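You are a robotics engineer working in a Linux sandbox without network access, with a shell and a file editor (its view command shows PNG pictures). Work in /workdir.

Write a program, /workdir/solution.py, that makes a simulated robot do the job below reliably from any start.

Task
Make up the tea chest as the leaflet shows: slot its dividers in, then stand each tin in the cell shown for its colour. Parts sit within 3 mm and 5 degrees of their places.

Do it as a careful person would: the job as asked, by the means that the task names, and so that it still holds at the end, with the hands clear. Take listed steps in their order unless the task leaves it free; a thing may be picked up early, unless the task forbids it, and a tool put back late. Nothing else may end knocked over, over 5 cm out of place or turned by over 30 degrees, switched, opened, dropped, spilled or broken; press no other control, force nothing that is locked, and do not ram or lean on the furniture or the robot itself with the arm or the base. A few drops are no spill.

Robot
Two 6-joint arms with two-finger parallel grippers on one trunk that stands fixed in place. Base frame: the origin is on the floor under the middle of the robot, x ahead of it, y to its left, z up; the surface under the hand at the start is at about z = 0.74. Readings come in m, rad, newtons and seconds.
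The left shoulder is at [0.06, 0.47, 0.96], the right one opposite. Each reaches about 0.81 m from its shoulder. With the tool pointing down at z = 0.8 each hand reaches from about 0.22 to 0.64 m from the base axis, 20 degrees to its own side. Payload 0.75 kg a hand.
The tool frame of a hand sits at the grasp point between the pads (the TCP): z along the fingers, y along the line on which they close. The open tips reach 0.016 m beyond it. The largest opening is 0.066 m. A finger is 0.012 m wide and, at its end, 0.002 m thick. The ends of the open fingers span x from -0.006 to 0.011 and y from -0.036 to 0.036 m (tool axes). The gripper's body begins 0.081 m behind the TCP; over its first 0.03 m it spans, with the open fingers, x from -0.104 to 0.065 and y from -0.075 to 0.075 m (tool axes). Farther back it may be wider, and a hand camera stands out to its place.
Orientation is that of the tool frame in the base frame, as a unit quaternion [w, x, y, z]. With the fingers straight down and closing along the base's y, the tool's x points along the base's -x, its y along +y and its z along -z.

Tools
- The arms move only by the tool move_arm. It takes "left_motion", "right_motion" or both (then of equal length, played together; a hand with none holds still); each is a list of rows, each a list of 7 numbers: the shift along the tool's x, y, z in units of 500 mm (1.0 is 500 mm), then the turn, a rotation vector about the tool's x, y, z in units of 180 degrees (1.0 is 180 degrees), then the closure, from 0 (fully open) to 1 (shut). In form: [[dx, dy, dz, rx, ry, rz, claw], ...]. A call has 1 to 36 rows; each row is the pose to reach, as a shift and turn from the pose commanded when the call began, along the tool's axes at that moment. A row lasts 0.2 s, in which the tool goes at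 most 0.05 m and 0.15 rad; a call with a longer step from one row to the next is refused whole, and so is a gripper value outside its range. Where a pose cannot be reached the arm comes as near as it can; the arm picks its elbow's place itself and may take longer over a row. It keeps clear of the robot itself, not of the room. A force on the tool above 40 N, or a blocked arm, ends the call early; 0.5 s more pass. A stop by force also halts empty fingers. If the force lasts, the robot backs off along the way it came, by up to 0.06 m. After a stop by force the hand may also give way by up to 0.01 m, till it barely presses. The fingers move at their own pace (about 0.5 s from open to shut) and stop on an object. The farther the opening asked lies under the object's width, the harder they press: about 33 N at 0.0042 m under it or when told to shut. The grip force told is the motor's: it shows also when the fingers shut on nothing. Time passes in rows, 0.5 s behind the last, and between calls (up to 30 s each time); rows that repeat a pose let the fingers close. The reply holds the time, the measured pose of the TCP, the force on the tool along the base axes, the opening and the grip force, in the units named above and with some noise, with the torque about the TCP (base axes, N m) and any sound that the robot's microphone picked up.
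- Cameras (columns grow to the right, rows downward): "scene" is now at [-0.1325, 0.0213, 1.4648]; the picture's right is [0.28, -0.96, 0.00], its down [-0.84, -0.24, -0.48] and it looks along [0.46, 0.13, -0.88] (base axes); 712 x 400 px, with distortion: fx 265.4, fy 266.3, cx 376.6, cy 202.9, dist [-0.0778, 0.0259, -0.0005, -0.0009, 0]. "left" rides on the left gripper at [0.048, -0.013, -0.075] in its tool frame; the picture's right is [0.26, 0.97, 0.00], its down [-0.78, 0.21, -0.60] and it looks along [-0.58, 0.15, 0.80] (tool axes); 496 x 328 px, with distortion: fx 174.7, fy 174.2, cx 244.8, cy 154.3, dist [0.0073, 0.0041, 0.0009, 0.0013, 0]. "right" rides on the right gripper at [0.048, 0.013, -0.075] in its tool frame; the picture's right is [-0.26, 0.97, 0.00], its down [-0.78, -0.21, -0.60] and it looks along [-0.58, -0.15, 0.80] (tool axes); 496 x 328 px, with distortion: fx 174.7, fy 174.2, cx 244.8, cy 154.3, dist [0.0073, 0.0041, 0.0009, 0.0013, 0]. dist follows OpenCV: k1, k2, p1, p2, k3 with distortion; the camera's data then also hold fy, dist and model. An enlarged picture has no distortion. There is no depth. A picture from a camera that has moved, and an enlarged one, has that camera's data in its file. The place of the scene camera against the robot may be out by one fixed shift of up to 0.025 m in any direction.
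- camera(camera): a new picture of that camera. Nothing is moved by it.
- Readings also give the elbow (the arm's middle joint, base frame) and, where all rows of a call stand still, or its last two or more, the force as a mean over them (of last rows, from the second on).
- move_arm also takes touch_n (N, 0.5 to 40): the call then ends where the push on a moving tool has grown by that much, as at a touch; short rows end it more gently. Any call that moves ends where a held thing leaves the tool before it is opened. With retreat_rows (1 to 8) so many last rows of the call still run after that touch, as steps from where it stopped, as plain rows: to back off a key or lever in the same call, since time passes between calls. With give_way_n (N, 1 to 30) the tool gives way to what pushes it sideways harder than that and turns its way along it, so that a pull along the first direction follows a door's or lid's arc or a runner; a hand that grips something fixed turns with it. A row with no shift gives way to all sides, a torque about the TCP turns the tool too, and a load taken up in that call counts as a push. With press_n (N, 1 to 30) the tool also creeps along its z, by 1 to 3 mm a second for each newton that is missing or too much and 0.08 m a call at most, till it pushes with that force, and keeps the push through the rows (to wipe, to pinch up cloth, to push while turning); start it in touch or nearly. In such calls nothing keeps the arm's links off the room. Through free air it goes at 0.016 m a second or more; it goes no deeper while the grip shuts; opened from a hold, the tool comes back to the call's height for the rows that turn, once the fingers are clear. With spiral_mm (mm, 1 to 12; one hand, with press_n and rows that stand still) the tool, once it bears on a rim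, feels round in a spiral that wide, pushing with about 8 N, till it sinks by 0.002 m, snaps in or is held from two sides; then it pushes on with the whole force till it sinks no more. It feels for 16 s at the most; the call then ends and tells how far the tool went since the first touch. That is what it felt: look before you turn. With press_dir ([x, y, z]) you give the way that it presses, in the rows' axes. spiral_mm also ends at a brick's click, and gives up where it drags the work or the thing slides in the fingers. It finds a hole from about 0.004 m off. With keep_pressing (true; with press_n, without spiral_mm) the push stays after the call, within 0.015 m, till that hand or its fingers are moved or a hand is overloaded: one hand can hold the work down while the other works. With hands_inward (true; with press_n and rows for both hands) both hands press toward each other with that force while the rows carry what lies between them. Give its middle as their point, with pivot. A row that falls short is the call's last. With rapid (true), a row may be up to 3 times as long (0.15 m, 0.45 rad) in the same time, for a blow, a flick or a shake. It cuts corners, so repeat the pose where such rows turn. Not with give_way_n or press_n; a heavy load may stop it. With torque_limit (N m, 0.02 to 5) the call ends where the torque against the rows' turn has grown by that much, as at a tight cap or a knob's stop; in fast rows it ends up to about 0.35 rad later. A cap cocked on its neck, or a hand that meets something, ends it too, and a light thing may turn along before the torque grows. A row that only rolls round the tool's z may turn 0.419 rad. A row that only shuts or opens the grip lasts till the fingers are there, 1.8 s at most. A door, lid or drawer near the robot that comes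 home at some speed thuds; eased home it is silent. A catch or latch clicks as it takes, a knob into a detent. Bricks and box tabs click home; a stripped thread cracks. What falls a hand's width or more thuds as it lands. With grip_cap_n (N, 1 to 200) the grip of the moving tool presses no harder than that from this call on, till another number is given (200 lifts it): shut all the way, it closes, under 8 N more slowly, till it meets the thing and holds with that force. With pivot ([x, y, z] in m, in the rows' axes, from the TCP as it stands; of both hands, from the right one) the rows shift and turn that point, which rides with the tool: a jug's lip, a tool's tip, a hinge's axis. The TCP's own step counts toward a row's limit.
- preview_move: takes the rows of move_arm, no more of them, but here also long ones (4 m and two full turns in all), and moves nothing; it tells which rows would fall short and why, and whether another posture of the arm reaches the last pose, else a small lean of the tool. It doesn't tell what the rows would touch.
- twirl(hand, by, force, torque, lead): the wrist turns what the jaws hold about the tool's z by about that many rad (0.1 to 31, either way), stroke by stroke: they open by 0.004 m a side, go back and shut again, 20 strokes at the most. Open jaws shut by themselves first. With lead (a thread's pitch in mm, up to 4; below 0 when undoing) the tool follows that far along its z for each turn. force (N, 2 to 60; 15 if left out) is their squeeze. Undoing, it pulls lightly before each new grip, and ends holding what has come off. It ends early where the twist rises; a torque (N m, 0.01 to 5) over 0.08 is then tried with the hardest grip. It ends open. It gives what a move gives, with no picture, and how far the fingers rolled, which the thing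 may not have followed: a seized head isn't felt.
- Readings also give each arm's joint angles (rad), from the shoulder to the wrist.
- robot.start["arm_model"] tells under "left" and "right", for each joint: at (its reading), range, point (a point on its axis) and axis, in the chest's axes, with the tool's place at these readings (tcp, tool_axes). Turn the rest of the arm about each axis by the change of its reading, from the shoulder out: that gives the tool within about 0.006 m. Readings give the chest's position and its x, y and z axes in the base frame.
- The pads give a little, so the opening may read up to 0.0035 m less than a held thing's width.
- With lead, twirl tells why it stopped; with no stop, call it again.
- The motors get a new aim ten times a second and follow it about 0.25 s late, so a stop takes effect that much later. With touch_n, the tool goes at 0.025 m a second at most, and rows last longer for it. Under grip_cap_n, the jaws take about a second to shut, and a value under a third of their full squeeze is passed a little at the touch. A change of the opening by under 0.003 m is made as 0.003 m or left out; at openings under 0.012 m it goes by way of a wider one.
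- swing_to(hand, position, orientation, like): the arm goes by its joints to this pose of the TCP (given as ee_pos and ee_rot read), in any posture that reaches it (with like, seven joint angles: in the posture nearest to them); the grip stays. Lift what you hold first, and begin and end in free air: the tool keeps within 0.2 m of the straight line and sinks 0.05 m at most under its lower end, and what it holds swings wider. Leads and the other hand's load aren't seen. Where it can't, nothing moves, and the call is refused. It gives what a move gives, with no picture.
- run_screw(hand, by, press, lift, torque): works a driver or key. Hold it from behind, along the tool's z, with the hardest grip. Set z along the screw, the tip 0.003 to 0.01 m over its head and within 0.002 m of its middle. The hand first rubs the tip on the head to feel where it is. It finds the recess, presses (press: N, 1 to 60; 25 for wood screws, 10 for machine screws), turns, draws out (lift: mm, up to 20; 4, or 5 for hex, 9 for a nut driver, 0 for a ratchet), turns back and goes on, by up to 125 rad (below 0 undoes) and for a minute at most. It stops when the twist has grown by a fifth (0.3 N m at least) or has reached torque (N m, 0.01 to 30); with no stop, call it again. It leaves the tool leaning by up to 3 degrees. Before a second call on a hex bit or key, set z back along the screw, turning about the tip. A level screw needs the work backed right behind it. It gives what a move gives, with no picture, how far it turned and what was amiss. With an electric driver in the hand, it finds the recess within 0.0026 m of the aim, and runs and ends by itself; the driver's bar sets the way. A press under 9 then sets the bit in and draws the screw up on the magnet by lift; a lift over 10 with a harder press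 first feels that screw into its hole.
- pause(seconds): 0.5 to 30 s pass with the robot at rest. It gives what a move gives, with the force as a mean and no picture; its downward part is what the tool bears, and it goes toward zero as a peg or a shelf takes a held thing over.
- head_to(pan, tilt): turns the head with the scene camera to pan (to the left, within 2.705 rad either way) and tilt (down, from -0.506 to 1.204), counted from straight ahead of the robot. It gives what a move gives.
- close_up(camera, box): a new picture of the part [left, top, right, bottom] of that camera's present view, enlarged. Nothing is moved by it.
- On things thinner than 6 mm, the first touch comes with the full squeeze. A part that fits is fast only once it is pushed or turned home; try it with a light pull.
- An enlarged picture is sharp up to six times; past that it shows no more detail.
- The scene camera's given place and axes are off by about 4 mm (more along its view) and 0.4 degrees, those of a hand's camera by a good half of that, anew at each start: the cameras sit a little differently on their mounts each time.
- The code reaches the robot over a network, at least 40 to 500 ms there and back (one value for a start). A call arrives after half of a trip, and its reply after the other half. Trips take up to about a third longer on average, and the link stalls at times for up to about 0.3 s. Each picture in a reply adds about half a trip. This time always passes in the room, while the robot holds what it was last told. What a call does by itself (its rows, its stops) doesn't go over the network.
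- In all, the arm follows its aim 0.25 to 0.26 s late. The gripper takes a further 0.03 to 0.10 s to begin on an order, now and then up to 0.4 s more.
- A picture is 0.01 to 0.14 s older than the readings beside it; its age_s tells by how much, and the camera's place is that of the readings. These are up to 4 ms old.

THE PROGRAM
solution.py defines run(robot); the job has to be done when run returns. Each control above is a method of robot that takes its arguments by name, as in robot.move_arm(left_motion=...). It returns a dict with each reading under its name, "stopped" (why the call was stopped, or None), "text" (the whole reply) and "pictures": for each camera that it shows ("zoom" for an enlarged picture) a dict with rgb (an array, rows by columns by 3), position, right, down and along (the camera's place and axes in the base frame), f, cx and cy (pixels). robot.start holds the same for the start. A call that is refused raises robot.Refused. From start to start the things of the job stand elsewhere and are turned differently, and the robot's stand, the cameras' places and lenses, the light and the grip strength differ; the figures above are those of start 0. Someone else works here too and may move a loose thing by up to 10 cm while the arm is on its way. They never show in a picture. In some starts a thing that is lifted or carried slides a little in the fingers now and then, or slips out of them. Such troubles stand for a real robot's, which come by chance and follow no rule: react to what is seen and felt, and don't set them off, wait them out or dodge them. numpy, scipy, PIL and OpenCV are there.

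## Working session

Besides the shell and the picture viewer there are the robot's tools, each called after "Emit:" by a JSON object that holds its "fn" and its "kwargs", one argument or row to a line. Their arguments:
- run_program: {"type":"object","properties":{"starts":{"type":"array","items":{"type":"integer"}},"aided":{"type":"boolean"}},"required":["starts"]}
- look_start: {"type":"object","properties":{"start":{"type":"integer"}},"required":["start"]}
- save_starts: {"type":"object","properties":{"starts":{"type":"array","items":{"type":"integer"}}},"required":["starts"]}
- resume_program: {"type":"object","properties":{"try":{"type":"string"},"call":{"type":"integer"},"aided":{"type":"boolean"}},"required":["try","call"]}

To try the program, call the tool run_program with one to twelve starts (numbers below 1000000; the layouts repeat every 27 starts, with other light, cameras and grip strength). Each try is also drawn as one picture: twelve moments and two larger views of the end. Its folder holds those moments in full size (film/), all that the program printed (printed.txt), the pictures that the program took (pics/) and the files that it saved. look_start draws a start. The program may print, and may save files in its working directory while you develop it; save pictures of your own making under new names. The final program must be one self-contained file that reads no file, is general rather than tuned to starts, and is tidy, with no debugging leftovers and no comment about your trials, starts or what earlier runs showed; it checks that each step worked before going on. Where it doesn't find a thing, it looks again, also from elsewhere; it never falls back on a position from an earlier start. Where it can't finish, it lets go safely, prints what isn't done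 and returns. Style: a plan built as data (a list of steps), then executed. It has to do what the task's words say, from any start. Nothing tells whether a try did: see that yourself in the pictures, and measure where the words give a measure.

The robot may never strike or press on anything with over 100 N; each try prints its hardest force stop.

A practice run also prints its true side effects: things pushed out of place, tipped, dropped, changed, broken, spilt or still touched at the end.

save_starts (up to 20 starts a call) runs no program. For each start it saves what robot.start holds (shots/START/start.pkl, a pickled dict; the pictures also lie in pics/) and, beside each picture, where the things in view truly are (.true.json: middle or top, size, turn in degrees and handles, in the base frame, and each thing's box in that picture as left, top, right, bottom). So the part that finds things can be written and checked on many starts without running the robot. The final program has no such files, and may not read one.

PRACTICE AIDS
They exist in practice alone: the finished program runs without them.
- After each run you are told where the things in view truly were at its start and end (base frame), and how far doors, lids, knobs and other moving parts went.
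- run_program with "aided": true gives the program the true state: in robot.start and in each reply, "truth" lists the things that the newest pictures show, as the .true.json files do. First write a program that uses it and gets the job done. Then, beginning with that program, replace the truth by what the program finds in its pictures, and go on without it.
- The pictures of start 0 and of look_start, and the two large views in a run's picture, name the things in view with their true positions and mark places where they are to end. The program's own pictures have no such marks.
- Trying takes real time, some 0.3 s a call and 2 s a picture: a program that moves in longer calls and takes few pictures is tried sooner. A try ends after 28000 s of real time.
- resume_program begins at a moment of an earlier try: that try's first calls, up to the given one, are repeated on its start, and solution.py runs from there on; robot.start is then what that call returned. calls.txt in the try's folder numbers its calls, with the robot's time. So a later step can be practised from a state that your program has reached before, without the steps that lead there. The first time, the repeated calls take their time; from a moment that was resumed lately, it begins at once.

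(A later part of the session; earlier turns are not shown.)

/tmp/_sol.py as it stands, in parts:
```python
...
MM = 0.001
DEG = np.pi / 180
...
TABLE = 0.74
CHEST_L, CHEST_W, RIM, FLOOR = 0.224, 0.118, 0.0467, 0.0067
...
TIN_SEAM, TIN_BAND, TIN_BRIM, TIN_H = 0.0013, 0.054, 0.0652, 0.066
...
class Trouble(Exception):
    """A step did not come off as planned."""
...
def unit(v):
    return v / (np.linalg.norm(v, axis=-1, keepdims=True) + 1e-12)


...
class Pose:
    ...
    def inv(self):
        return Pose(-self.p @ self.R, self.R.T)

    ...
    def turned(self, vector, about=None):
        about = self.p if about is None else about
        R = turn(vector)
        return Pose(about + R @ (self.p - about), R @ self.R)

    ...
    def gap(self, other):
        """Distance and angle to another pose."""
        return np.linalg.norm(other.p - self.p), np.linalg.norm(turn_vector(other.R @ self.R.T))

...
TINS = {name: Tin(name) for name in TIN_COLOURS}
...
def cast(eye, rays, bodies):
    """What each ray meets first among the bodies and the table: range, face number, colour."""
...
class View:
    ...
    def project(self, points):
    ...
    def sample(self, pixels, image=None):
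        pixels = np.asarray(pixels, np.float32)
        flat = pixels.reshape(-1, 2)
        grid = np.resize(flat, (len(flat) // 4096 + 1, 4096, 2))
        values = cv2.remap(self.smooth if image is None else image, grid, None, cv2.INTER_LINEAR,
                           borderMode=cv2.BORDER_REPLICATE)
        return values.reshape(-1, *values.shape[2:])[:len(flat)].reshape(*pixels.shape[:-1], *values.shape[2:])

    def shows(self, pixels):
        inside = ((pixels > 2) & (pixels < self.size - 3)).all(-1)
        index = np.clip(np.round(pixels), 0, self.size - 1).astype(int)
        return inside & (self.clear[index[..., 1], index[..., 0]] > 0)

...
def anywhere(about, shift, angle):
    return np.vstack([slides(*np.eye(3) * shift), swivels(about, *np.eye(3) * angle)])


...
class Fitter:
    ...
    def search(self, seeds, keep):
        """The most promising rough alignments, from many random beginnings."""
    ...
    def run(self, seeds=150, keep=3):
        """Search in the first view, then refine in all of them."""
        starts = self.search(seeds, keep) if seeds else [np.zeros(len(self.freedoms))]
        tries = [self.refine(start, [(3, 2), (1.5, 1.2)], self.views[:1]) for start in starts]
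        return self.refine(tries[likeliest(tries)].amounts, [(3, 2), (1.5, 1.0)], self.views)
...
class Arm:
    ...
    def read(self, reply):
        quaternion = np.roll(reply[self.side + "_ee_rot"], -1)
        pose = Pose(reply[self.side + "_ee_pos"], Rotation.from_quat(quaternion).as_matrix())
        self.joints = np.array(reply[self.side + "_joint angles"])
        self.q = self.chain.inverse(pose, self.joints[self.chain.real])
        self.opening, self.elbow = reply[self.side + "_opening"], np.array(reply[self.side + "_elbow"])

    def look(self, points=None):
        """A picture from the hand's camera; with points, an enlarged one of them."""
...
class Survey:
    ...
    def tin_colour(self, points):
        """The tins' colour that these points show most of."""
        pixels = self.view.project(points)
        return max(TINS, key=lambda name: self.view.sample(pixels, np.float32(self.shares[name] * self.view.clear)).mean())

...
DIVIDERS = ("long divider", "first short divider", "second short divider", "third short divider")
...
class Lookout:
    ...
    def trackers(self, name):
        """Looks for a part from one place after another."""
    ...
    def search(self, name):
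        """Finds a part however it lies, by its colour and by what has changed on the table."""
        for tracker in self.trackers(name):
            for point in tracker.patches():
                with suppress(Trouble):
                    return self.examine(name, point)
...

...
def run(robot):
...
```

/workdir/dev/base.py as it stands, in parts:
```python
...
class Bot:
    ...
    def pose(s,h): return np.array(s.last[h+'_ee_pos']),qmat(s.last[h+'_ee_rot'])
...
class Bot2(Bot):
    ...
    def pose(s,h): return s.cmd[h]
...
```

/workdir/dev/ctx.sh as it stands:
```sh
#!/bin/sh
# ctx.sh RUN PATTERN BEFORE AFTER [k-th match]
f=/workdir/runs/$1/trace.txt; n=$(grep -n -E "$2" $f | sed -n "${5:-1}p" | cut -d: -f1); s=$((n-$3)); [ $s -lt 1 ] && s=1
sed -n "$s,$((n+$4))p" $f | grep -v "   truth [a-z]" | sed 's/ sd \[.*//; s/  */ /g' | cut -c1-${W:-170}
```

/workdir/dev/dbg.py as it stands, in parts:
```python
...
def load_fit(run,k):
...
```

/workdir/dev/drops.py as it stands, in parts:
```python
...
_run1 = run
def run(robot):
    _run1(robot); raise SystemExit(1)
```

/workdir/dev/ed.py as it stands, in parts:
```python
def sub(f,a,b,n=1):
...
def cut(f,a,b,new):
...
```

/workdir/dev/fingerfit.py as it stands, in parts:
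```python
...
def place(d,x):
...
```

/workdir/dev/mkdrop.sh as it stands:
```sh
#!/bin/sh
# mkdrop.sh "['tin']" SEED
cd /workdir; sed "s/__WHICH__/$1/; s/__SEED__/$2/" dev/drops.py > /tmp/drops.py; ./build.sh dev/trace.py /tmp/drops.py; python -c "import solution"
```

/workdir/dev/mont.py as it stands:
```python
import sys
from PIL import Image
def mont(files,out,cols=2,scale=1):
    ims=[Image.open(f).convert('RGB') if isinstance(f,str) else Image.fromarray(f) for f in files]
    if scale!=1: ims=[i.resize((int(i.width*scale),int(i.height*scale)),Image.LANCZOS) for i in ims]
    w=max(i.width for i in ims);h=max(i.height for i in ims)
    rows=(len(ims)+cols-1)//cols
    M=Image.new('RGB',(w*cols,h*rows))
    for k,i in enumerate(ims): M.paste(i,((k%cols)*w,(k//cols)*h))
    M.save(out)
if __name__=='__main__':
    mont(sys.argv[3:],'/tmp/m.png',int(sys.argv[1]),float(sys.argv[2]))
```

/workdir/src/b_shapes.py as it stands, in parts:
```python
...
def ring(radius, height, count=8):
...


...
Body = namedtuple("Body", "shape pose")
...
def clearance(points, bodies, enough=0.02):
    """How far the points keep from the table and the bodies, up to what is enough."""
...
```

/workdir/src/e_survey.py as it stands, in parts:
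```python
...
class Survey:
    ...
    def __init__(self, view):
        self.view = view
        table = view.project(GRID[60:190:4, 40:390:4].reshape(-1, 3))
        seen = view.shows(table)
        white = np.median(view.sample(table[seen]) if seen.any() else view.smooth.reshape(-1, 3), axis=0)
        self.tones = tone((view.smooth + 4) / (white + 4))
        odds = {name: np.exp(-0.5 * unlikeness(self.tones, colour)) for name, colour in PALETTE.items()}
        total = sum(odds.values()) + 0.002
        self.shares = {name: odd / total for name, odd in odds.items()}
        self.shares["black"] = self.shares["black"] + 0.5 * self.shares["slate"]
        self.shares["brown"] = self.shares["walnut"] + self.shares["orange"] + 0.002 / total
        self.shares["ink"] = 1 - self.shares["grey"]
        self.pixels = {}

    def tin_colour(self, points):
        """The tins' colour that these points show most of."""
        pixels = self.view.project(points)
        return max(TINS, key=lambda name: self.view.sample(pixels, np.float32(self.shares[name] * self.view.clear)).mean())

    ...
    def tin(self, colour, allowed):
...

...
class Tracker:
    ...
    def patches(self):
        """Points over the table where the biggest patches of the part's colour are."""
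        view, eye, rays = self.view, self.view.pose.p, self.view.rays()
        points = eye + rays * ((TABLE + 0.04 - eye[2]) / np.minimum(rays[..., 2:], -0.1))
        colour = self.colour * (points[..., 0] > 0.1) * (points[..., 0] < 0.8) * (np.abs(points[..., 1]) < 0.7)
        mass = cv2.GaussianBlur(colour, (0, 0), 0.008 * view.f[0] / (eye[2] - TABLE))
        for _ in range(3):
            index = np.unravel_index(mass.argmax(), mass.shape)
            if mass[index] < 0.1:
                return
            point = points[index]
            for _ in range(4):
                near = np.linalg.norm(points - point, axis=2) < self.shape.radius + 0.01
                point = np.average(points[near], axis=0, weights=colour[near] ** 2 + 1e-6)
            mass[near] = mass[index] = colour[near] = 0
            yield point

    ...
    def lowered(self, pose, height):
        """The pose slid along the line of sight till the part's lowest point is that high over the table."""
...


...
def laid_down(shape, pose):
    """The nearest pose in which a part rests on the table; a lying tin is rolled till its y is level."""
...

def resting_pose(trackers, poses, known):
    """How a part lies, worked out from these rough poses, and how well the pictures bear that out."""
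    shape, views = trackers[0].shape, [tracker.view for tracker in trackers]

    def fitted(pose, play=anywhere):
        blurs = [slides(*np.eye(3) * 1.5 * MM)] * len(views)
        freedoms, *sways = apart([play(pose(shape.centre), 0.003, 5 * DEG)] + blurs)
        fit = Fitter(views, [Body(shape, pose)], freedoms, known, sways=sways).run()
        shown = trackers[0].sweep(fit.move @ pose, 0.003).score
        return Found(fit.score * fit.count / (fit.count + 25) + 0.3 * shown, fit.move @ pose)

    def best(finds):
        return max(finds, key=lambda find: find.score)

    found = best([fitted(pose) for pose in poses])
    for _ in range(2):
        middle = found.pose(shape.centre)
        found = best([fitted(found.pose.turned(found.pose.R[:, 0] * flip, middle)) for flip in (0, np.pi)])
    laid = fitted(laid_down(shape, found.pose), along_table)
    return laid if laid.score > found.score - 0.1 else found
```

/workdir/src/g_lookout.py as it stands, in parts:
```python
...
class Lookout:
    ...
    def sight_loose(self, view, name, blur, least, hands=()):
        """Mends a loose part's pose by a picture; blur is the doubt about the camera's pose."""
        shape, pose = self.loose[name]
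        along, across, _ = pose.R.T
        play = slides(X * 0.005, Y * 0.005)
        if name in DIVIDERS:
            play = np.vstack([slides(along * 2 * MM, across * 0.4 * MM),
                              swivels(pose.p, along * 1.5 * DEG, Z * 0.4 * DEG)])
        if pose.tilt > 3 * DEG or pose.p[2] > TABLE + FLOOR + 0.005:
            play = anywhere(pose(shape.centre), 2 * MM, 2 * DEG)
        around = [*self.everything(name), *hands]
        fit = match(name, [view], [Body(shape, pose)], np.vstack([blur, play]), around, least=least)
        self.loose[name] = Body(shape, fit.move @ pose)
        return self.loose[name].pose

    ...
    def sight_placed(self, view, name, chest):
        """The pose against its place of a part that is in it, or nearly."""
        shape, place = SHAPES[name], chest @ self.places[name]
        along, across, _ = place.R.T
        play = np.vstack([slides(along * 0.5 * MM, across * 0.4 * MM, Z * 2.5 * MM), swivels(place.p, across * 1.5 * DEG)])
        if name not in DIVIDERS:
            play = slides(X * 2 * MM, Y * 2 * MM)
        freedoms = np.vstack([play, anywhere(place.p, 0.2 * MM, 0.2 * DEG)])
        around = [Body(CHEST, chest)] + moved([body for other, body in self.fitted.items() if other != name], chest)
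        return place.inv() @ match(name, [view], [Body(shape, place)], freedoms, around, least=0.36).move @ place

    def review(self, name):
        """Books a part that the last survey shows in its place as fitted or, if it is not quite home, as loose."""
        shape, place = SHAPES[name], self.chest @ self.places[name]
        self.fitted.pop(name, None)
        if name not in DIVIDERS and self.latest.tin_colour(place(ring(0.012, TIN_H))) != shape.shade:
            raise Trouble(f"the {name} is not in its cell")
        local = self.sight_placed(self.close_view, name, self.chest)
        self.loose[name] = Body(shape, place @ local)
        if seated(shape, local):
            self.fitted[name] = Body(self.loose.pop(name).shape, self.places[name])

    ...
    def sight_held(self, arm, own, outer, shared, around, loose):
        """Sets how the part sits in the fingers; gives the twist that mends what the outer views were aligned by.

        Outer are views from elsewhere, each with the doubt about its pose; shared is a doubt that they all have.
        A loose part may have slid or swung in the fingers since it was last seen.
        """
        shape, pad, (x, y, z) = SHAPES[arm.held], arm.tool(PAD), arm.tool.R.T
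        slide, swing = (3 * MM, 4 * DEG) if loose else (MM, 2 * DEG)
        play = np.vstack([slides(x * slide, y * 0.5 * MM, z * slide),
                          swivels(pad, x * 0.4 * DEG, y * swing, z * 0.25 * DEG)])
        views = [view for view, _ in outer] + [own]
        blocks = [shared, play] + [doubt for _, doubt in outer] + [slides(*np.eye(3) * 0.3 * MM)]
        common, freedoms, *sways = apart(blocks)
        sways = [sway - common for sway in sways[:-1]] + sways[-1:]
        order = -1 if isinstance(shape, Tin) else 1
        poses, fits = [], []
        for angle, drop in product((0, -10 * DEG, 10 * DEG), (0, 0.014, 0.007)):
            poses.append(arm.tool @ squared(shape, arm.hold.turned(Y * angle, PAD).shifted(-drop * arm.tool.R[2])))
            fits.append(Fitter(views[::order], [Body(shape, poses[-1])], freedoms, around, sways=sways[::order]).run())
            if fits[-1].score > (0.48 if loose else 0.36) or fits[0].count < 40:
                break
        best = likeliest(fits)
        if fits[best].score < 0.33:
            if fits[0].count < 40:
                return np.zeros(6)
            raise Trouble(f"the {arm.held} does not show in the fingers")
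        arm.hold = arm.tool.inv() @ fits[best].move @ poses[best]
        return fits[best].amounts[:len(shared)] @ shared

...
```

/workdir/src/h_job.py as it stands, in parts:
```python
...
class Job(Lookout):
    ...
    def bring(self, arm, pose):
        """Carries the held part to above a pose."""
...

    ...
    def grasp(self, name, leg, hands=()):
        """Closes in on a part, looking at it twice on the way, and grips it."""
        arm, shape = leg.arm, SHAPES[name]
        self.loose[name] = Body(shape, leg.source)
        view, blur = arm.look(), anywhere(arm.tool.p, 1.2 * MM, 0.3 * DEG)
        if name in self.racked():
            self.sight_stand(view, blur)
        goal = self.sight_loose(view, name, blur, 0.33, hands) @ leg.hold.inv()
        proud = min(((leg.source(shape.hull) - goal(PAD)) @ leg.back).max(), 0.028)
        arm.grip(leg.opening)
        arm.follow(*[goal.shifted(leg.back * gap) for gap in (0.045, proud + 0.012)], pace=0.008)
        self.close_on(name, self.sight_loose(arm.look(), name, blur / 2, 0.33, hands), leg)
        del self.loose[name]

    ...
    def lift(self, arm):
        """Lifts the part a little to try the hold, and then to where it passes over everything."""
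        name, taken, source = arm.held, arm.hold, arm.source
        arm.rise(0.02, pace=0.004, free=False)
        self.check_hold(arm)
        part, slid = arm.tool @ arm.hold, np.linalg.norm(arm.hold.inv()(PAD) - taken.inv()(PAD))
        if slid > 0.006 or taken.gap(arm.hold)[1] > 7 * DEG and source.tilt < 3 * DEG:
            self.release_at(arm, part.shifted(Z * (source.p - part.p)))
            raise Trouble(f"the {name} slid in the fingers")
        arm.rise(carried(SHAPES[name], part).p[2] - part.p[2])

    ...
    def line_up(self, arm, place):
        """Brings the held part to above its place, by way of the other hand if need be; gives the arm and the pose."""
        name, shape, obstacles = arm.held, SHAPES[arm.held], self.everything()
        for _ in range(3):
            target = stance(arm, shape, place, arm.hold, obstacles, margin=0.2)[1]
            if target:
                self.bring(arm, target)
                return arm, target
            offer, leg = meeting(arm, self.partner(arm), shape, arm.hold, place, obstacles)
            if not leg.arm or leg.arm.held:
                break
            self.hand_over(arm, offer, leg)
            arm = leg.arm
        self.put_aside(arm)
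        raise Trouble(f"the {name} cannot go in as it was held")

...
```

```bash
cd /workdir && W=170 dev/ctx.sh 031_start3 "cream tin is not where" 22 16 | grep -vE "scan|mine chest"; echo; W=170 dev/ctx.sh 031_start13 "stopped: None" 10 3 | grep -vE "scan|mine chest|errs"; echo;  W=170 dev/ctx.sh 031_start1 "cream tin is not where" 22 0 | grep -vE "scan|mine chest"
```

```text
[511 1025s] r n3 free err [-0.13 -0.19 -0.42] [-0.25 0.06 -0.05] dq [ 0.5 2.6 -3. -1.3 4.8 2. ] z 115.1 op 54.6
[511 1025s] SURVEY
[512 1031s] r n23 free err [ 0.77 0.98 -0.1 ] [-0.01 -0.11 -0.26] dq [ 5.3 -0.2 0.5 0.6 -2.2 9.8] z 339.9 op 54.6
[513 1031s] fit269 chest v1 sc 0.88 n 265 d [ 0.98 -2. -0.55] [-0.01 0.02 0.94]
[514 1031s] fit270 chest v1 sc 0.73 n 1369 d [-0.97 1.04 0.91] [ 0.12 0.15 -0.07]
[515 1031s] errs {'chest': (5,), 'orange': (10,), 'purple': (7,), 'red': (6,), 'yellow': (12,), 'stand': (4,), 'cream': (4,)}
[515 1031s] LOCATE cream tin
[516 1031s] fit271 cream v1 sc 0.72 n 207 d [-0.4 1.7 0.71] [-0.02 0.02 -0. ]
[516 1031s] TAKE cream tin left cost 2.3 lean 20 grip [ 3.87 0. 49. ] back [0. 0. 1.]
[517 1041s] l n25 free err [-2.35 -0.16 -1.47] [ 0.12 -0.11 0.27] dq [ 5.9 -0.2 5.4 -7.8 -4.8 14.1] z 115.7 op 66.0
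[518 1041s] fit272 cream v1 sc 0.39 n 143 d [-0.14 1.98 0.03] [-0.08 -0.07 -0. ]
[520 1045s] l n5 free err [-0.42 -0.12 2.2 ] [-0.02 -0.09 -0.14] dq [ 1. -4.1 -0.2 -1.3 3.4 -0.7] z 93.4 op 66.0
[521 1045s] fit273 cream v1 sc 0.31 n 148 d [ 0.15 -0.33 -0.24] [-0.02 -0.03 0. ]
[521 1045s] TROUBLE the cream tin is not where it was expected
[521 1045s] RECOVER
[522 1049s] l n12 cont err [1.27 0.62 2.22] [-0.34 0.11 0.55] dq [-3.1 -5.6 3.5 2.4 -2.9 6. ] z 164.9 op 66.0
[522 1049s] PUT_IN cream tin
[522 1049s] SURVEY
[523 1055s] l n24 free err [-0.57 0.87 0.58] [-0.05 -0. 0.15] dq [-5.7 -0.3 -1.8 0.8 2.3 -3.1] z 340.6 op 66.0
[524 1055s] fit274 chest v1 sc 0.88 n 264 d [ 0.98 -2.01 -0.57] [-0.01 0.02 0.94]
[525 1055s] fit275 chest v1 sc 0.73 n 1369 d [-0.97 1.05 0.93] [ 0.12 0.15 -0.07]
[526 1055s] errs {'chest': (5,), 'orange': (10,), 'purple': (7,), 'red': (6,), 'yellow': (12,), 'stand': (4,), 'cream': (4,)}

[1591 3207s] r n6 free err [ 2.56 3.98 15.93] [ 1.47 -1.28 0.28] dq [ 0.1 -23.9 -5.7 9. -4.3 -14.1] z 137.1 op 44.7
[1592 3209s] r n8 free err [ 4.38 5.83 22.72] [ 2.25 -1.8 -0.23] dq [ 1.8 -33.1 -8.6 -28.7 -8.9 31.5] z 136.9 op 44.7
[1593 3214s] r n18 cont err [ 6.69 9.02 33.19] [ 3.55 -2.69 -0.12] dq [ 0.9 -47.8 -10.7 -6.6 -19.3 8.3] z 136.4 op 44.7
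[1594 3216s] r n3 cont err [ 2.5 1.36 10.98] [ 0.67 -0.78 -0.18] dq [ -0.5 -17.2 -5.3 -53.3 4.6 52.2] z 136.2 op 44.7
[1594 3216s] OBSERVE right 
[1596 3216s] fit1034 chest v1 sc 0.73 n 333 d [ 0.23 0.03 -0.26] [-0.04 -0.09 -0.03]
[1597 3216s] fit1035 chest v1 sc 0.68 n 445 d [ 2.54 1.55 -0.21] [-0.19 -0.48 -0.06]
[1597 3216s] fit1036 chest v1 sc 0.56 n 88 d [-0.6 -1.21 -0.3 ] [-0.04 0.04 0. ]
[1597 3216s] fit1037 blue v3 sc 0.62 n 241 d [-8.96 -0.06 0.48] [ 0.17 10.57 0.04]
[1597 3216s] hold: pad in part [ 3.74 0.21 52.55] lat -0.21 roll,yaw [-0.14 -0.09] lean -51.27
[1598 3219s] TROUBLE the right arm was stopped: None
[1598 3219s] RECOVER
[1599 3220s] l n1 cont err [ 1.25 -2.9 4.5 ] [-0.46 -0.52 0.21] dq [ 2.1 -0.7 -11.2 -3.6 9.2 2.4] z 168.1 op 66.0
[1600 3222s] r n5 cont err [-1.55 1.36 11.15] [ 0.89 -0.63 -0.03] dq [ 5.1 -22.3 3.2 -31.1 0. 35.2] z 173.9 op 44.7

[797 1448s] r n9 cont err [-2.36 -1.03 2.89] [0.12 0.33 0.3 ] dq [ 0.8 -8.1 7. 4.2 6.9 -4. ] z 56.7 op 44.2
[797 1448s] LET_GO right
[799 1452s] r n6 cont err [1.45 0.29 4.93] [ 0.31 -0.46 -0.02] dq [ -0.9 -11.5 1. -5.3 -0.3 3.1] z 87.0 op 54.1
[800 1453s] r n3 free err [-0.11 -1.5 4.34] [ 0.02 -0.13 -0.04] dq [ -0.8 -12.7 5.7 -4.4 3.4 5.2] z 121.3 op 54.1
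[800 1453s] SURVEY
[802 1462s] r n39 free err [ 4.27 -4.07 -0.55] [-0.67 0.43 -0.31] dq [ 3.1 19.8 -11.9 -13.8 -5.4 7.2] z 339.6 op 54.1
[803 1462s] fit433 chest v1 sc 0.93 n 221 d [ 0.37 -0.99 1.01] [ 0.02 -0.01 3.3 ]
[804 1462s] fit434 chest v1 sc 0.72 n 1144 d [-0.46 0.66 -0.15] [ 0.18 -0.15 0.14]
[805 1462s] errs {'chest': (3,), 'green': (3,), 'yellow': (31, 90), 'blue': (25, 90), 'cream': (7,)}
[805 1462s] LOCATE cream tin
[806 1462s] fit435 cream v1 sc 0.74 n 156 d [1.77 3.5 1. ] [-0.09 0.01 -0. ]
[806 1462s] TAKE cream tin left cost 1.5 lean 0 grip [-0.5 0. 49. ] back [0. 0. 1.]
[807 1473s] l n35 free err [-0.53 -0.49 -0.89] [0.11 0.15 0.05] dq [ 0.6 3.9 -3.6 1.9 2.4 0.7] z 116.1 op 66.0
[808 1473s] fit436 cream v1 sc 0.31 n 108 d [ 0.31 -0.97 -0.57] [-0.01 0.03 0. ]
[808 1473s] TROUBLE the cream tin is not where it was expected
```

```bash
cd /workdir && python dev/mont.py 2 0.8 runs/031_start3/fit_273_0.jpg runs/031_start1/fit_436_0.jpg; cat > /tmp/sc.py <<'E'
import re,glob,collections,numpy as np
S=collections.defaultdict(list); E=[]
for d in sorted(glob.glob('/workdir/runs/02[4-9]*')+glob.glob('/workdir/runs/03*')):
    L=open(d+'/trace.txt').read().split('\n'); st=0
    for l in L:
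        if '] TAKE' in l: st=1 if 'back [0. 0. 1.]' in l and 'lean 90' not in l else 0
        elif 'CLOSE_ON' in l or 'TROUBLE' in l: st=0
        m=re.search(r'fit(\d+) (\w+) v1 sc ([\d.]+) n (\d+)',l)
        if st and m: S[m.group(2)].append((float(m.group(3)),d[-11:],m.group(1)))
        m=re.search(r'free err \[(.*?)\]',l)
        if m and '/02' in d: E.append(np.linalg.norm(list(map(float,m.group(1).split()))))
for k,v in S.items(): print(k,len(v),[x[0] for x in sorted(v)[:14]],np.median([x[0] for x in v]))
print(len(E),np.round(np.sort(E)[-25:],1))
E
python /tmp/sc.py
```

```text
stand 94 [0.65, 0.69, 0.71, 0.71, 0.72, 0.74, 0.74, 0.75, 0.75, 0.75, 0.76, 0.76, 0.77, 0.77] 0.8
long 54 [0.51, 0.57, 0.59, 0.61, 0.66, 0.67, 0.67, 0.68, 0.69, 0.69, 0.7, 0.7, 0.7, 0.71] 0.75
short 136 [0.56, 0.56, 0.59, 0.6, 0.61, 0.63, 0.63, 0.63, 0.64, 0.65, 0.65, 0.66, 0.66, 0.66] 0.79
red 50 [0.01, 0.56, 0.56, 0.56, 0.56, 0.58, 0.59, 0.59, 0.61, 0.61, 0.61, 0.62, 0.63, 0.63] 0.67
cream 61 [0.02, 0.07, 0.31, 0.31, 0.31, 0.32, 0.33, 0.34, 0.34, 0.36, 0.36, 0.36, 0.39, 0.39] 0.54
orange 57 [0.04, 0.46, 0.48, 0.51, 0.52, 0.52, 0.52, 0.53, 0.54, 0.55, 0.55, 0.56, 0.56, 0.57] 0.63
purple 56 [0.0, 0.0, 0.45, 0.5, 0.5, 0.54, 0.54, 0.56, 0.57, 0.57, 0.57, 0.57, 0.57, 0.58] 0.645
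yellow 48 [0.49, 0.52, 0.52, 0.53, 0.54, 0.54, 0.55, 0.56, 0.56, 0.57, 0.57, 0.58, 0.58, 0.59] 0.645
green 54 [0.53, 0.56, 0.56, 0.58, 0.59, 0.6, 0.6, 0.61, 0.61, 0.62, 0.62, 0.62, 0.62, 0.62] 0.66
blue 57 [0.01, 0.47, 0.58, 0.63, 0.63, 0.64, 0.64, 0.64, 0.65, 0.65, 0.65, 0.66, 0.67, 0.67] 0.71
black 50 [0.53, 0.6, 0.61, 0.62, 0.62, 0.63, 0.63, 0.63, 0.63, 0.64, 0.65, 0.65, 0.66, 0.66] 0.73
5991 [ 6.2  6.2  6.2  6.2  6.3  6.5  6.6  6.7  6.7  6.8  6.9  7.   7.1  7.2
  7.5  8.1  8.3  8.8 10.5 13.2 14.4 14.4 14.5 16.  16.6]
```

View /tmp/m.png

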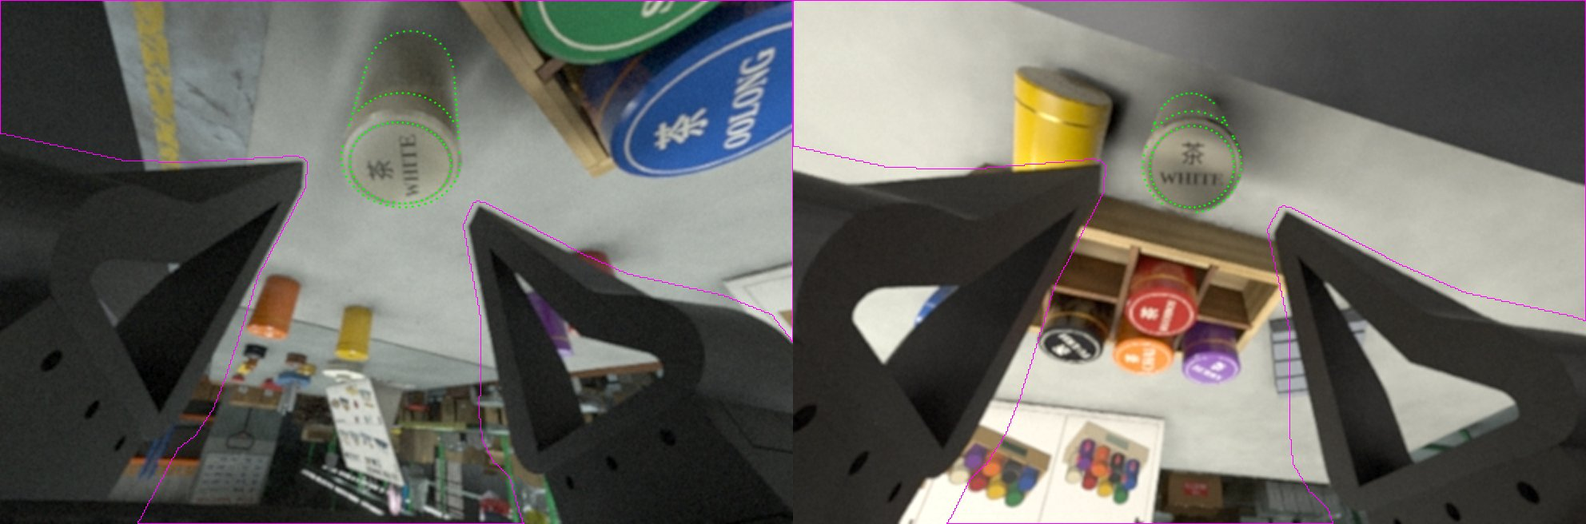

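```bash
cd /workdir && cat > dev/margins.py <<'E'
import re,glob,collections,sys,numpy as np
S=collections.defaultdict(list)
for d in sorted(sum([glob.glob('/workdir/runs/'+p+'*') for p in sys.argv[1:]],[])):
    L=open(d+'/trace.txt').read().split('\n'); ctx=''; first={}
    for l in L:
        m=re.search(r's\] ([A-Z_]+)\b',l)
        if m and m.group(1) not in ('TROUBLE','SOUND','STOPPED','RECONCILE'): ctx=m.group(1); first=collections.Counter()
        m=re.search(r'fit(\d+) (\w+) v(\d) sc ([\d.]+) n (\d+)',l)
        if m:
            k=m.group(2); k=k if k in('chest','stand','cream') else 'div' if k in('long','short') else 'tin'
            first[k]+=1
            if ctx in('CHECK_HOLD','OBSERVE') and k!='chest' and first[k]>1:
                S[ctx,k][-1]=max(S[ctx,k][-1],float(m.group(4)))
            else: S[ctx,k].append(float(m.group(4)))
for k,v in sorted(S.items()):
    if k[0] not in ('EXAMINE','HAND_OVER'): print(*k,len(v),' '.join('%d'%round(x*100) for x in sorted(v)[:22]),'| med',np.median(v))
E
python dev/margins.py 025 026 027 029
```

```text
Traceback (most recent call last):
  File "/workdir/dev/margins.py", line 11, in <module>
    first[k]+=1
    ~~~~~^^^
KeyError: 'chest'
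```

```bash
cd /workdir && sed -i "s/ctx=''; first={}/ctx=''; first=collections.Counter()/" dev/margins.py && python dev/margins.py 025 026 027 029
```

```text
 chest 136 62 63 64 65 66 66 69 70 72 72 72 72 73 74 74 74 75 75 75 76 76 76 | med 0.81
CHECK_HOLD cream 33 43 44 48 49 49 50 51 53 55 56 56 56 56 57 57 58 58 60 60 60 60 61 | med 0.58
CHECK_HOLD div 81 48 54 56 56 58 59 59 59 60 62 63 63 63 63 63 64 64 64 65 65 66 66 | med 0.73
CHECK_HOLD tin 206 48 48 52 53 53 54 55 56 56 57 57 57 58 58 58 59 59 59 59 60 60 60 | med 0.68
CONFIRM chest 313 55 56 56 58 59 61 61 62 62 62 62 62 63 63 63 63 64 64 64 64 65 65 | med 0.75
CONFIRM cream 27 48 48 49 51 55 57 59 59 60 63 65 65 65 65 66 67 67 68 69 69 70 71 | med 0.65
CONFIRM div 121 34 42 45 46 47 47 48 48 48 49 50 50 50 51 51 51 51 51 51 51 52 52 | med 0.6
CONFIRM tin 189 41 44 50 51 51 51 55 56 56 56 58 59 59 60 60 60 62 62 62 62 63 63 | med 0.72
LOCATE cream 28 65 65 66 67 67 67 68 68 68 69 70 70 71 71 72 72 72 73 73 73 74 75 | med 0.715
LOCATE div 100 2 2 2 2 3 3 3 3 3 3 9 9 10 10 11 11 11 11 11 12 84 85 | med 0.92
LOCATE stand 90 68 68 68 68 68 68 68 68 68 68 84 85 85 85 85 87 87 87 87 87 87 87 | med 0.89
LOCATE tin 203 12 12 12 12 12 12 12 12 12 12 12 12 12 12 12 13 13 15 15 15 16 16 | med 0.75
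OBSERVE chest 2723 0 43 44 45 45 45 49 49 50 50 53 53 53 53 54 54 54 55 55 56 56 56 | med 0.76
OBSERVE cream 45 42 45 46 49 51 51 54 55 56 57 57 57 58 58 58 59 60 60 60 61 61 61 | med 0.62
OBSERVE div 667 33 34 36 36 38 39 40 40 41 43 44 44 45 45 45 45 45 45 45 46 46 46 | med 0.71
OBSERVE tin 308 20 21 21 21 21 22 45 48 49 51 51 53 53 53 53 54 54 54 54 54 55 55 | med 0.67
RECOVER chest 47 63 66 76 76 76 76 77 77 77 77 77 77 78 78 78 78 78 78 79 79 79 79 | med 0.8
REVIEW cream 21 6 69 75 76 76 76 78 81 81 81 82 82 83 83 84 84 87 87 89 89 89 | med 0.82
REVIEW div 65 52 53 56 60 63 66 66 66 67 67 68 68 69 69 69 70 70 70 71 71 71 71 | med 0.74
REVIEW tin 142 64 65 71 73 74 74 74 74 74 75 75 75 75 76 76 76 77 77 77 77 77 78 | med 0.85
SHIFT_CHEST chest 4 78 78 80 83 | med 0.79
SURVEY chest 814 21 24 24 24 24 64 66 66 67 67 67 67 68 68 68 68 68 68 68 69 69 69 | med 0.84
TAKE cream 60 2 7 35 36 41 41 41 45 45 45 46 46 47 49 49 50 50 50 51 51 51 51 | med 0.565
TAKE div 191 54 57 58 59 60 61 61 62 62 63 63 65 66 66 66 66 66 67 68 68 68 69 | med 0.79
TAKE stand 111 69 70 71 71 72 73 74 74 75 75 75 75 75 76 77 77 77 77 77 77 77 77 | med 0.8
TAKE tin 397 0 0 1 1 37 39 42 43 46 46 46 47 48 48 49 50 50 52 52 52 52 53 | med 0.66
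TAKE_BEARINGS chest 202 64 68 69 70 70 71 72 72 72 73 73 74 74 74 74 74 74 74 74 74 75 75 | med 0.8
```

```bash
cd /workdir && python - <<'E'
import re,glob,numpy as np
for d in sorted(glob.glob('/workdir/runs/02[4-9]*')+glob.glob('/workdir/runs/031*')):
    L=open(d+'/trace.txt').read().split('\n'); ctx=''
    for l in L:
        m=re.search(r's\] ([A-Z_]+\b.{0,22})',l)
        if m: ctx=m.group(1)
        m=re.search(r'free err \[(.*?)\]',l)
        if m and np.linalg.norm(list(map(float,m.group(1).split())))>10: print(d[-11:],ctx,re.sub(' +',' ',l)[:130])
E
```

```text
/024_start1 LET_GO right [241 450s] r n3 free err [ -0.75 -1.74 -10.29] [-1.02 0.61 0.03] dq [-0.2 20.6 -4.4 -1.5 4.4 0.1] z 104.3 op 54.5
024_start11 TAKE yellow tin right cost [250 431s] r n8 free err [ -3.83 -2.39 -15.95] [-0.93 1.35 0.19] dq [-0.2 8. 28.6 3.3 -8.3 -3.6] z 134.9 op 44.2
/025_start0 SURVEY [192 394s] l n21 free err [-0.57 -5.15 15.16] [-1.29 -1.26 -0.52] dq [ 9.3 -38.6 -5.8 3.3 14.2 2.8] z 145.6 op 2.8
/025_start0 SURVEY [197 408s] l n2 free err [-0.09 -1.34 13.14] [-0.86 -1.53 -0.71] dq [ 2.9 -39.3 1.8 -3.9 9. -4.5] z 143.6 op 2.8
/025_start0 SURVEY [200 412s] l n2 free err [-0.06 -2.74 14.26] [-1.45 -1.22 -0.21] dq [ 1. -40. 0.6 11.5 10.5 -7. ] z 144.7 op 2.8
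/025_start0 SURVEY [203 416s] l n2 free err [-0.57 -2.25 14.26] [-1.29 -1.24 -0.36] dq [ 1.7 -41.3 1.6 7.3 12. -5.9] z 144.7 op 2.8
/025_start0 SURVEY [206 420s] l n2 free err [ 0.83 -2.03 14.25] [-1.28 -1.53 -0.15] dq [ 1. -40.9 1.3 4.4 6.3 -2.5] z 144.7 op 2.8
031_start11 CLOSE_ON orange tin  right cos [708 1277s] r n4 free err [-0.8 4.69 9.29] [ 0.85 -0.49 0.27] dq [ 5.2 -12.2 -6.1 1.2 1.2 -0.1] z 77.7 op 53.4
031_start13 OBSERVE right  [1575 3167s] r n6 free err [ 2.95 4.76 16.13] [ 1.39 -1.51 -0.11] dq [ 3.8 -22.6 -9.7 -12. -2.9 11.6] z 137.9 op 44.7
031_start13 OBSERVE right  [1576 3170s] r n8 free err [ 5.15 6.63 23.32] [ 2.52 -1.73 0.2 ] dq [ -1.7 -33.1 -12.2 5.9 -7.9 -8.4] z 138.1 op 44.7
031_start13 OBSERVE right  [1584 3194s] r n6 free err [ 3.51 4.73 16.12] [ 1.69 -1.21 0.05] dq [ -0.5 -21.9 -9.5 3.7 -4.8 -3.9] z 137.6 op 44.7
031_start13 OBSERVE right  [1585 3196s] r n8 free err [ 5.16 7.33 23.2 ] [ 2.58 -1.86 -0.01] dq [ 0.3 -31.4 -12.2 2.2 -11.8 -1.2] z 137.6 op 44.7
031_start13 OBSERVE right  [1591 3207s] r n6 free err [ 2.56 3.98 15.93] [ 1.47 -1.28 0.28] dq [ 0.1 -23.9 -5.7 9. -4.3 -14.1] z 137.1 op 44.7
031_start13 OBSERVE right  [1592 3209s] r n8 free err [ 4.38 5.83 22.72] [ 2.25 -1.8 -0.23] dq [ 1.8 -33.1 -8.6 -28.7 -8.9 31.5] z 136.9 op 44.7
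031_start13 SET_DOWN right  [1613 3257s] r n43 free err [-3.23 -0.04 -9.59] [-0.22 1.4 0.34] dq [ 1.7 18.1 4.1 -11. -0.6 1. ] z 149.9 op 44.7
031_start13 CHECK_HOLD right [1616 3260s] r n7 free err [-6.98 1.06 -7.59] [0.38 1.75 0.49] dq [ 0.1 15.9 8.6 -6.6 8.6 0.4] z 68.7 op 44.7
```

```bash
cd /workdir && cat dev/ed.py && python - <<'E'
import sys; sys.path.insert(0,'dev')
from ed import *
sub(E,'self.shares = {name: odd / total for name, odd in odds.items()}','self.shares = {name: np.float32(odd / total * view.clear) for name, odd in odds.items()}')
sub(E,'self.view.sample(pixels, np.float32(self.shares[name] * self.view.clear)).mean())','self.view.sample(pixels, self.shares[name]).mean())')
sub(E,'''def resting_pose(trackers, poses, known):''','''def end_for_end(shape, pose):
    return pose.turned(pose.R[:, 0] * np.pi, pose(shape.centre))


def right_way_round(views, tin, known):
    """Evidence that a tin's lid is where its pose says (above 0) or that the bare base is there (below 0)."""
    steps, evidence = np.linspace(-0.011, 0.011, 15), 0.0
    for view in views:
        eye = view.pose.p
        side = np.sign(tin.inv()(eye)[2] - TIN_H / 2)
        points = tin(np.stack(np.meshgrid(steps, steps, TIN_H / 2 * (1 + side)), -1).reshape(-1, 3))
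        pixels, rays, reach = view.project(points), unit(points - eye), np.linalg.norm(points - eye, axis=1)
        detail = -side * (rays @ tin.R[:, 2] / reach).mean() * view.f[0] * MM
        if detail > 0.15 and (view.shows(pixels) & (cast(eye, rays, known)[0] > reach - 2 * MM)).mean() > 0.9:
            shade = np.log(view.sample(pixels)[:, 1] + 4).reshape(len(steps), -1)
            lettering = np.abs(shade - gaussian_filter(shade, 1.5, mode="nearest"))[2:-2, 2:-2].mean()
            evidence += side * detail * np.clip(lettering / 0.012 - 1, -1, 1)
    return evidence


def resting_pose(trackers, poses, known):''')
cut(E,'''    for _ in range(2):
        middle = found.pose(shape.centre)''','''    return laid if''','''    for _ in range(2):
        found = best([fitted(found.pose), fitted(end_for_end(shape, found.pose))])
    if isinstance(shape, Tin) and right_way_round(views, found.pose, known) < -0.03:
        found = fitted(end_for_end(shape, found.pose))
    laid = fitted(trackers[0].lowered(laid_down(shape, found.pose), 0), along_table)
    afloat = found.pose(shape.hull)[:, 2].min() > TABLE + 0.004
''')
sub(E,'    return laid if laid.score > found.score - 0.1 else found','    return found if afloat and found.score > laid.score + 0.1 else laid')
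E
sed -n '/^def laid_down/,$p' src/e_survey.py
```

```text
def sub(f,a,b,n=1):
    s=open(f).read(); assert s.count(a)>=1,(f,a); open(f,'w').write(s.replace(a,b,n))
def cut(f,a,b,new):
    s=open(f).read(); i=s.index(a); j=s.index(b,i) if b else len(s); open(f,'w').write(s[:i]+new+s[j:])
A,B,C,D,E,P,G,H,I=['/workdir/src/'+n+'.py' for n in 'a_head b_shapes c_vision d_arm e_survey f_plan g_lookout h_job i_steps'.split()]
def laid_down(shape, pose):
    """The nearest pose in which a part rests on the table; a lying tin is rolled till its y is level."""
    if isinstance(shape, Tin) and abs(pose.R[2, 2]) < 0.98:
        pose = spun(pose, np.arctan2(pose.R[2, 1], pose.R[2, 0]))
    upward = pose.R[:, np.abs(pose.R[2]).argmax()]
    slant = np.cross(upward, Z) * np.sign(upward[2])
    laid = pose.turned(unit(slant) * np.arcsin(np.linalg.norm(slant)), pose(shape.centre))
    return laid.shifted(Z * (TABLE - laid(shape.hull)[:, 2].min()))


def end_for_end(shape, pose):
    return pose.turned(pose.R[:, 0] * np.pi, pose(shape.centre))


def right_way_round(views, tin, known):
    """Evidence that a tin's lid is where its pose says (above 0) or that the bare base is there (below 0)."""
    steps, evidence = np.linspace(-0.011, 0.011, 15), 0.0
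    for view in views:
        eye = view.pose.p
        side = np.sign(tin.inv()(eye)[2] - TIN_H / 2)
        points = tin(np.stack(np.meshgrid(steps, steps, TIN_H / 2 * (1 + side)), -1).reshape(-1, 3))
        pixels, rays, reach = view.project(points), unit(points - eye), np.linalg.norm(points - eye, axis=1)
        detail = -side * (rays @ tin.R[:, 2] / reach).mean() * view.f[0] * MM
        if detail > 0.15 and (view.shows(pixels) & (cast(eye, rays, known)[0] > reach - 2 * MM)).mean() > 0.9:
            shade = np.log(view.sample(pixels)[:, 1] + 4).reshape(len(steps), -1)
            lettering = np.abs(shade - gaussian_filter(shade, 1.5, mode="nearest"))[2:-2, 2:-2].mean()
            evidence += side * detail * np.clip(lettering / 0.012 - 1, -1, 1)
    return evidence


def resting_pose(trackers, poses, known):
    """How a part lies, worked out from these rough poses, and how well the pictures bear that out."""
    shape, views = trackers[0].shape, [tracker.view for tracker in trackers]

    def fitted(pose, play=anywhere):
        blurs = [slides(*np.eye(3) * 1.5 * MM)] * len(views)
        freedoms, *sways = apart([play(pose(shape.centre), 0.003, 5 * DEG)] + blurs)
        fit = Fitter(views, [Body(shape, pose)], freedoms, known, sways=sways).run()
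        shown = trackers[0].sweep(fit.move @ pose, 0.003).score
        return Found(fit.score * fit.count / (fit.count + 25) + 0.3 * shown, fit.move @ pose)

    def best(finds):
        return max(finds, key=lambda find: find.score)

    found = best([fitted(pose) for pose in poses])
    for _ in range(2):
        found = best([fitted(found.pose), fitted(end_for_end(shape, found.pose))])
    if isinstance(shape, Tin) and right_way_round(views, found.pose, known) < -0.03:
        found = fitted(end_for_end(shape, found.pose))
    laid = fitted(trackers[0].lowered(laid_down(shape, found.pose), 0), along_table)
    afloat = found.pose(shape.hull)[:, 2].min() > TABLE + 0.004
    return found if afloat and found.score > laid.score + 0.1 else laid
```

```bash
cd /workdir && python - <<'E'
import sys; sys.path.insert(0,'dev')
from ed import *
cut(E,'    afloat = found.pose',None,'''    if found.pose(shape.hull)[:, 2].min() < TABLE + 0.004:
        return laid
    sunk = clearance(laid.pose(0.9 * shape.hull + 0.1 * shape.centre), known) <= 0
    return found if sunk or found.score > laid.score + 0.1 else laid
''')
sub(G,'''        self.fitted.pop(name, None)
        if name not in DIVIDERS and self.latest.tin_colour(place(ring(0.012, TIN_H))) != shape.shade:
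            raise Trouble(f"the {name} is not in its cell")
''','''        if self.fitted.pop(name, None):
            self.loose[name] = Body(shape, place)
        if name not in DIVIDERS and (self.latest.tin_colour(place(ring(0.012, TIN_H))) != shape.shade or
                                     right_way_round([self.close_view], place, []) < 0):
            raise Trouble(f"the {name} does not stand in its cell")
''')
sub(G,'''        if pose.tilt > 3 * DEG or pose.p[2] > TABLE + FLOOR + 0.005:
            play = anywhere(pose(shape.centre), 2 * MM, 2 * DEG)
''','''        if pose.tilt > 3 * DEG or pose.p[2] > TABLE + FLOOR + 0.005:
            flat = pose(shape.hull)[:, 2].min() < TABLE + MM and np.abs(pose.R[2]).max() > np.cos(3 * DEG)
            play = (along_table if flat else anywhere)(pose(shape.centre), 2 * MM, 2 * DEG)
''')
sub(G,'around, least=0.36).move @ place','around, least=0.3).move @ place')
sub(G,'if fits[best].score < 0.33:','if fits[best].score < 0.27:')
sub(H,'blur, 0.33, hands)','blur, 0.2, hands)')
sub(H,'blur / 2, 0.33, hands)','blur / 2, 0.2, hands)')
sub(H,'if slid > 0.006 or taken.gap(arm.hold)[1] > 7 * DEG and source.tilt < 3 * DEG:','if slid > 0.012 or source.tilt < 3 * DEG and (slid > 0.006 or taken.gap(arm.hold)[1] > 7 * DEG):')
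sub(H,'''            if target:
                self.bring(arm, target)
                return arm, target
''','''            if target:
                self.bring(arm, target)
                if name in DIVIDERS or arm.source.tilt < 3 * DEG or right_way_round([arm.look()], target, []) > -0.3:
                    return arm, target
                arm.hold, arm.source = end_for_end(shape, arm.hold), end_for_end(shape, arm.source)
''')
sub(H,'''        for _ in range(3):
            target = stance''','''        for _ in range(4):
            target = stance''')
sub(H,'right_way_round([arm.look()], target, [])','right_way_round([arm.look()], arm.tool @ arm.hold, [])')
E
grep -n -A14 "^def beyond\|^def clearance\|^def cast" src/b_shapes.py | head -60; sed -n '/def line_up/,/def put_in/p' src/h_job.py
```

```text
19:def beyond(excess):
20-    """The distance from a solid, below zero inside it, from how far a point is beyond each of its bounds."""
21-    return np.linalg.norm(np.maximum(excess, 0), axis=-1) + np.minimum(excess.max(-1), 0)
22-
23-
24-class Blocks:
25-    """A thing made of boxes, each given as (x0, x1, y0, y1, z0, z1, colour); shade names the colour it passes for."""
26-
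27-    def __init__(self, boxes, shade=None):
28-        self.shade = shade
29-        self.spans = np.sort(np.array([b[:6] for b in boxes]).reshape(-1, 3, 2), axis=2)
30-        self.lo, self.hi = self.spans[..., 0], self.spans[..., 1]
31-        self.colours = np.array([b[6] for b in boxes])
32-        self.centre = (self.lo.min(0) + self.hi.max(0)) / 2
33-        self.radius = np.linalg.norm(self.hi.max(0) - self.centre)
--
215:def clearance(points, bodies, enough=0.02):
216-    """How far the points keep from the table and the bodies, up to what is enough."""
217-    least = min(enough, points[:, 2].min() - TABLE)
218-    for shape, pose in bodies:
219-        near = points[np.linalg.norm(points - pose(shape.centre), axis=1) < shape.radius + enough]
220-        if len(near):
221-            least = min(least, shape.distance(pose.inv()(near)).min())
222-    return least
223-
224-
225-FACES = 100000
226-
227-
228:def cast(eye, rays, bodies):
229-    """What each ray meets first among the bodies and the table: range, face number, colour."""
230-    reach = np.where(rays[:, 2] < -1e-3, (TABLE - 0.02 - eye[2]) / np.minimum(rays[:, 2], -1e-3), 9.0)
231-    face, colour = np.zeros(len(rays), int), np.tile(GREY, (len(rays), 1))
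232-    for number, (shape, pose) in enumerate(bodies, 1):
233-        offset = pose(shape.centre) - eye
234-        near = np.flatnonzero(offset @ offset - (rays @ offset) ** 2 < shape.radius ** 2)
235-        if len(near):
236-            t, f, c = shape.hit(pose.inv()(eye), rays[near] @ pose.R)
237-            first = t < reach[near]
238-            index = near[first]
239-            reach[index], face[index], colour[index] = t[first], f[first] + number * FACES, c[first]
240-    return reach, face, colour
241-
242-
    def line_up(self, arm, place):
        """Brings the held part to above its place, by way of the other hand if need be; gives the arm and the pose."""
        name, shape, obstacles = arm.held, SHAPES[arm.held], self.everything()
        for _ in range(4):
            target = stance(arm, shape, place, arm.hold, obstacles, margin=0.2)[1]
            if target:
                self.bring(arm, target)
                if name in DIVIDERS or arm.source.tilt < 3 * DEG or right_way_round([arm.look()], arm.tool @ arm.hold, []) > -0.3:
                    return arm, target
                arm.hold, arm.source = end_for_end(shape, arm.hold), end_for_end(shape, arm.source)
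            offer, leg = meeting(arm, self.partner(arm), shape, arm.hold, place, obstacles)
            if not leg.arm or leg.arm.held:
                break
            self.hand_over(arm, offer, leg)
            arm = leg.arm
        self.put_aside(arm)
        raise Trouble(f"the {name} cannot go in as it was held")

    def put_in(self, name):
```

```bash
cd /workdir && cat > /tmp/t.py <<'E'
import re,collections
exec(open('/workdir/dev/dbg.py').read())
S=collections.defaultdict(list)
for d in sorted(glob.glob('/workdir/runs/029*'))[:8]+sorted(glob.glob('/workdir/runs/031*')):
    L=open(d+'/trace.txt').read().split('\n'); ctx=''; run=os.path.basename(d)
    for l in L:
        m=re.search(r's\] ([A-Z_]+)\b',l)
        if m: ctx=m.group(1); seen=0
        m=re.search(r'fit(\d+) (\w+) v(\d) sc ([\d.]+) n (\d+)',l)
        if m and m.group(2) in TINS and ctx in('REVIEW','OBSERVE') and not seen:
            seen=1; f=load_fit(run,int(m.group(1)))
            S[run[:3],ctx].append((round(float(right_way_round([f.views[0][0]],f.movers[0].pose,[])),2),m.group(2)[:3],run[9:],m.group(1),m.group(4)))
for k,v in S.items(): print(k,len(v),'zeros',sum(x[0]==0 for x in v),[' '.join(map(str,x)) for x in sorted(v) if x[0]!=0][:14])
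E
python /tmp/t.py
```

```text
('029', 'OBSERVE') 128 zeros 0 ['0.23 bla 34 160 0.64', '0.3 bla 34 163 0.59', '0.6 red 16 164 0.76', '0.61 blu 31 269 0.81', '0.61 red 16 161 0.71', '0.63 blu 31 266 0.68', '0.66 blu 16 256 0.67', '0.66 blu 16 259 0.64', '0.81 gre 29 284 0.74', '0.81 gre 29 287 0.74', '0.92 yel 16 221 0.62', '0.93 blu 30 153 0.71', '0.93 blu 30 156 0.70', '0.93 cre 31 191 0.57']
('029', 'REVIEW') 73 zeros 0 ['1.02 gre 27 298 0.76', '1.04 blu 27 296 0.85', '1.06 cre 32 299 0.69', '1.06 pur 32 302 0.86', '1.1 yel 27 302 0.64', '1.13 bla 27 295 0.80', '1.15 cre 31 290 0.76', '1.15 ora 32 301 0.81', '1.15 pur 31 293 0.83', '1.15 red 32 303 0.85', '1.19 red 27 301 0.80', '1.22 ora 27 299 0.81', '1.24 bla 32 297 0.80', '1.24 ora 31 292 0.79']
('031', 'OBSERVE') 127 zeros 0 ['-0.59 yel 3 1382 0.47', '-0.58 ora 11 1645 0.50', '-0.41 ora 11 1648 0.39', '-0.4 blu 3 479 0.44', '-0.4 ora 5 676 0.30', '-0.4 yel 3 1393 0.39', '-0.39 blu 3 484 0.29', '-0.34 ora 3 923 0.52', '-0.3 ora 5 665 0.46', '-0.29 ora 3 926 0.31', '-0.29 ora 3 939 0.51', '-0.27 ora 3 942 0.39', '-0.24 yel 11 194 0.45', '-0.2 yel 5 1258 0.29']
('031', 'REVIEW') 32 zeros 0 ['1.04 pur 13 1070 0.79', '1.05 cre 13 518 0.83', '1.05 cre 5 1311 0.72', '1.05 cre 5 346 0.06', '1.05 cre 5 636 0.73', '1.05 pur 5 1312 0.81', '1.05 pur 5 637 0.81', '1.06 cre 13 1069 0.77', '1.06 cre 13 209 0.15', '1.22 bla 13 1068 0.14', '1.22 bla 13 517 0.13', '1.22 bla 13 757 0.12', '1.23 bla 5 1310 0.83', '1.23 bla 5 387 0.08']
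```

```bash
cd /workdir && sed -i 's/arm.tool @ arm.hold, \[\]) > -0.3:/arm.tool @ arm.hold, []) > -0.15:/' src/h_job.py && python - <<'E'
import sys; sys.path.insert(0,'dev')
from ed import *
sub(H,'''                if name in DIVIDERS or arm.source.tilt < 3 * DEG or right_way_round([arm.look()], arm.tool @ arm.hold, []) > -0.15:
''','''                fell = name not in DIVIDERS and arm.source.tilt > 3 * DEG
                if not fell or right_way_round([arm.look()], arm.tool @ arm.hold, []) > -0.15:
''')
sub('dev/drops.py',"        if tg:\n","        if tg and rng.random() < __SHARE__:\n")
sub('dev/mkdrop.sh','s/__SEED__/$2/','s/__SEED__/$2/; s/__SHARE__/${3:-1}/')
sub('dev/drops.py',"    _run1(robot); raise SystemExit(1)","    _run1(robot); raise SystemExit(1)")
E
dev/mkdrop.sh "['divider']" 0 0.8
```

```text
(no output)
```

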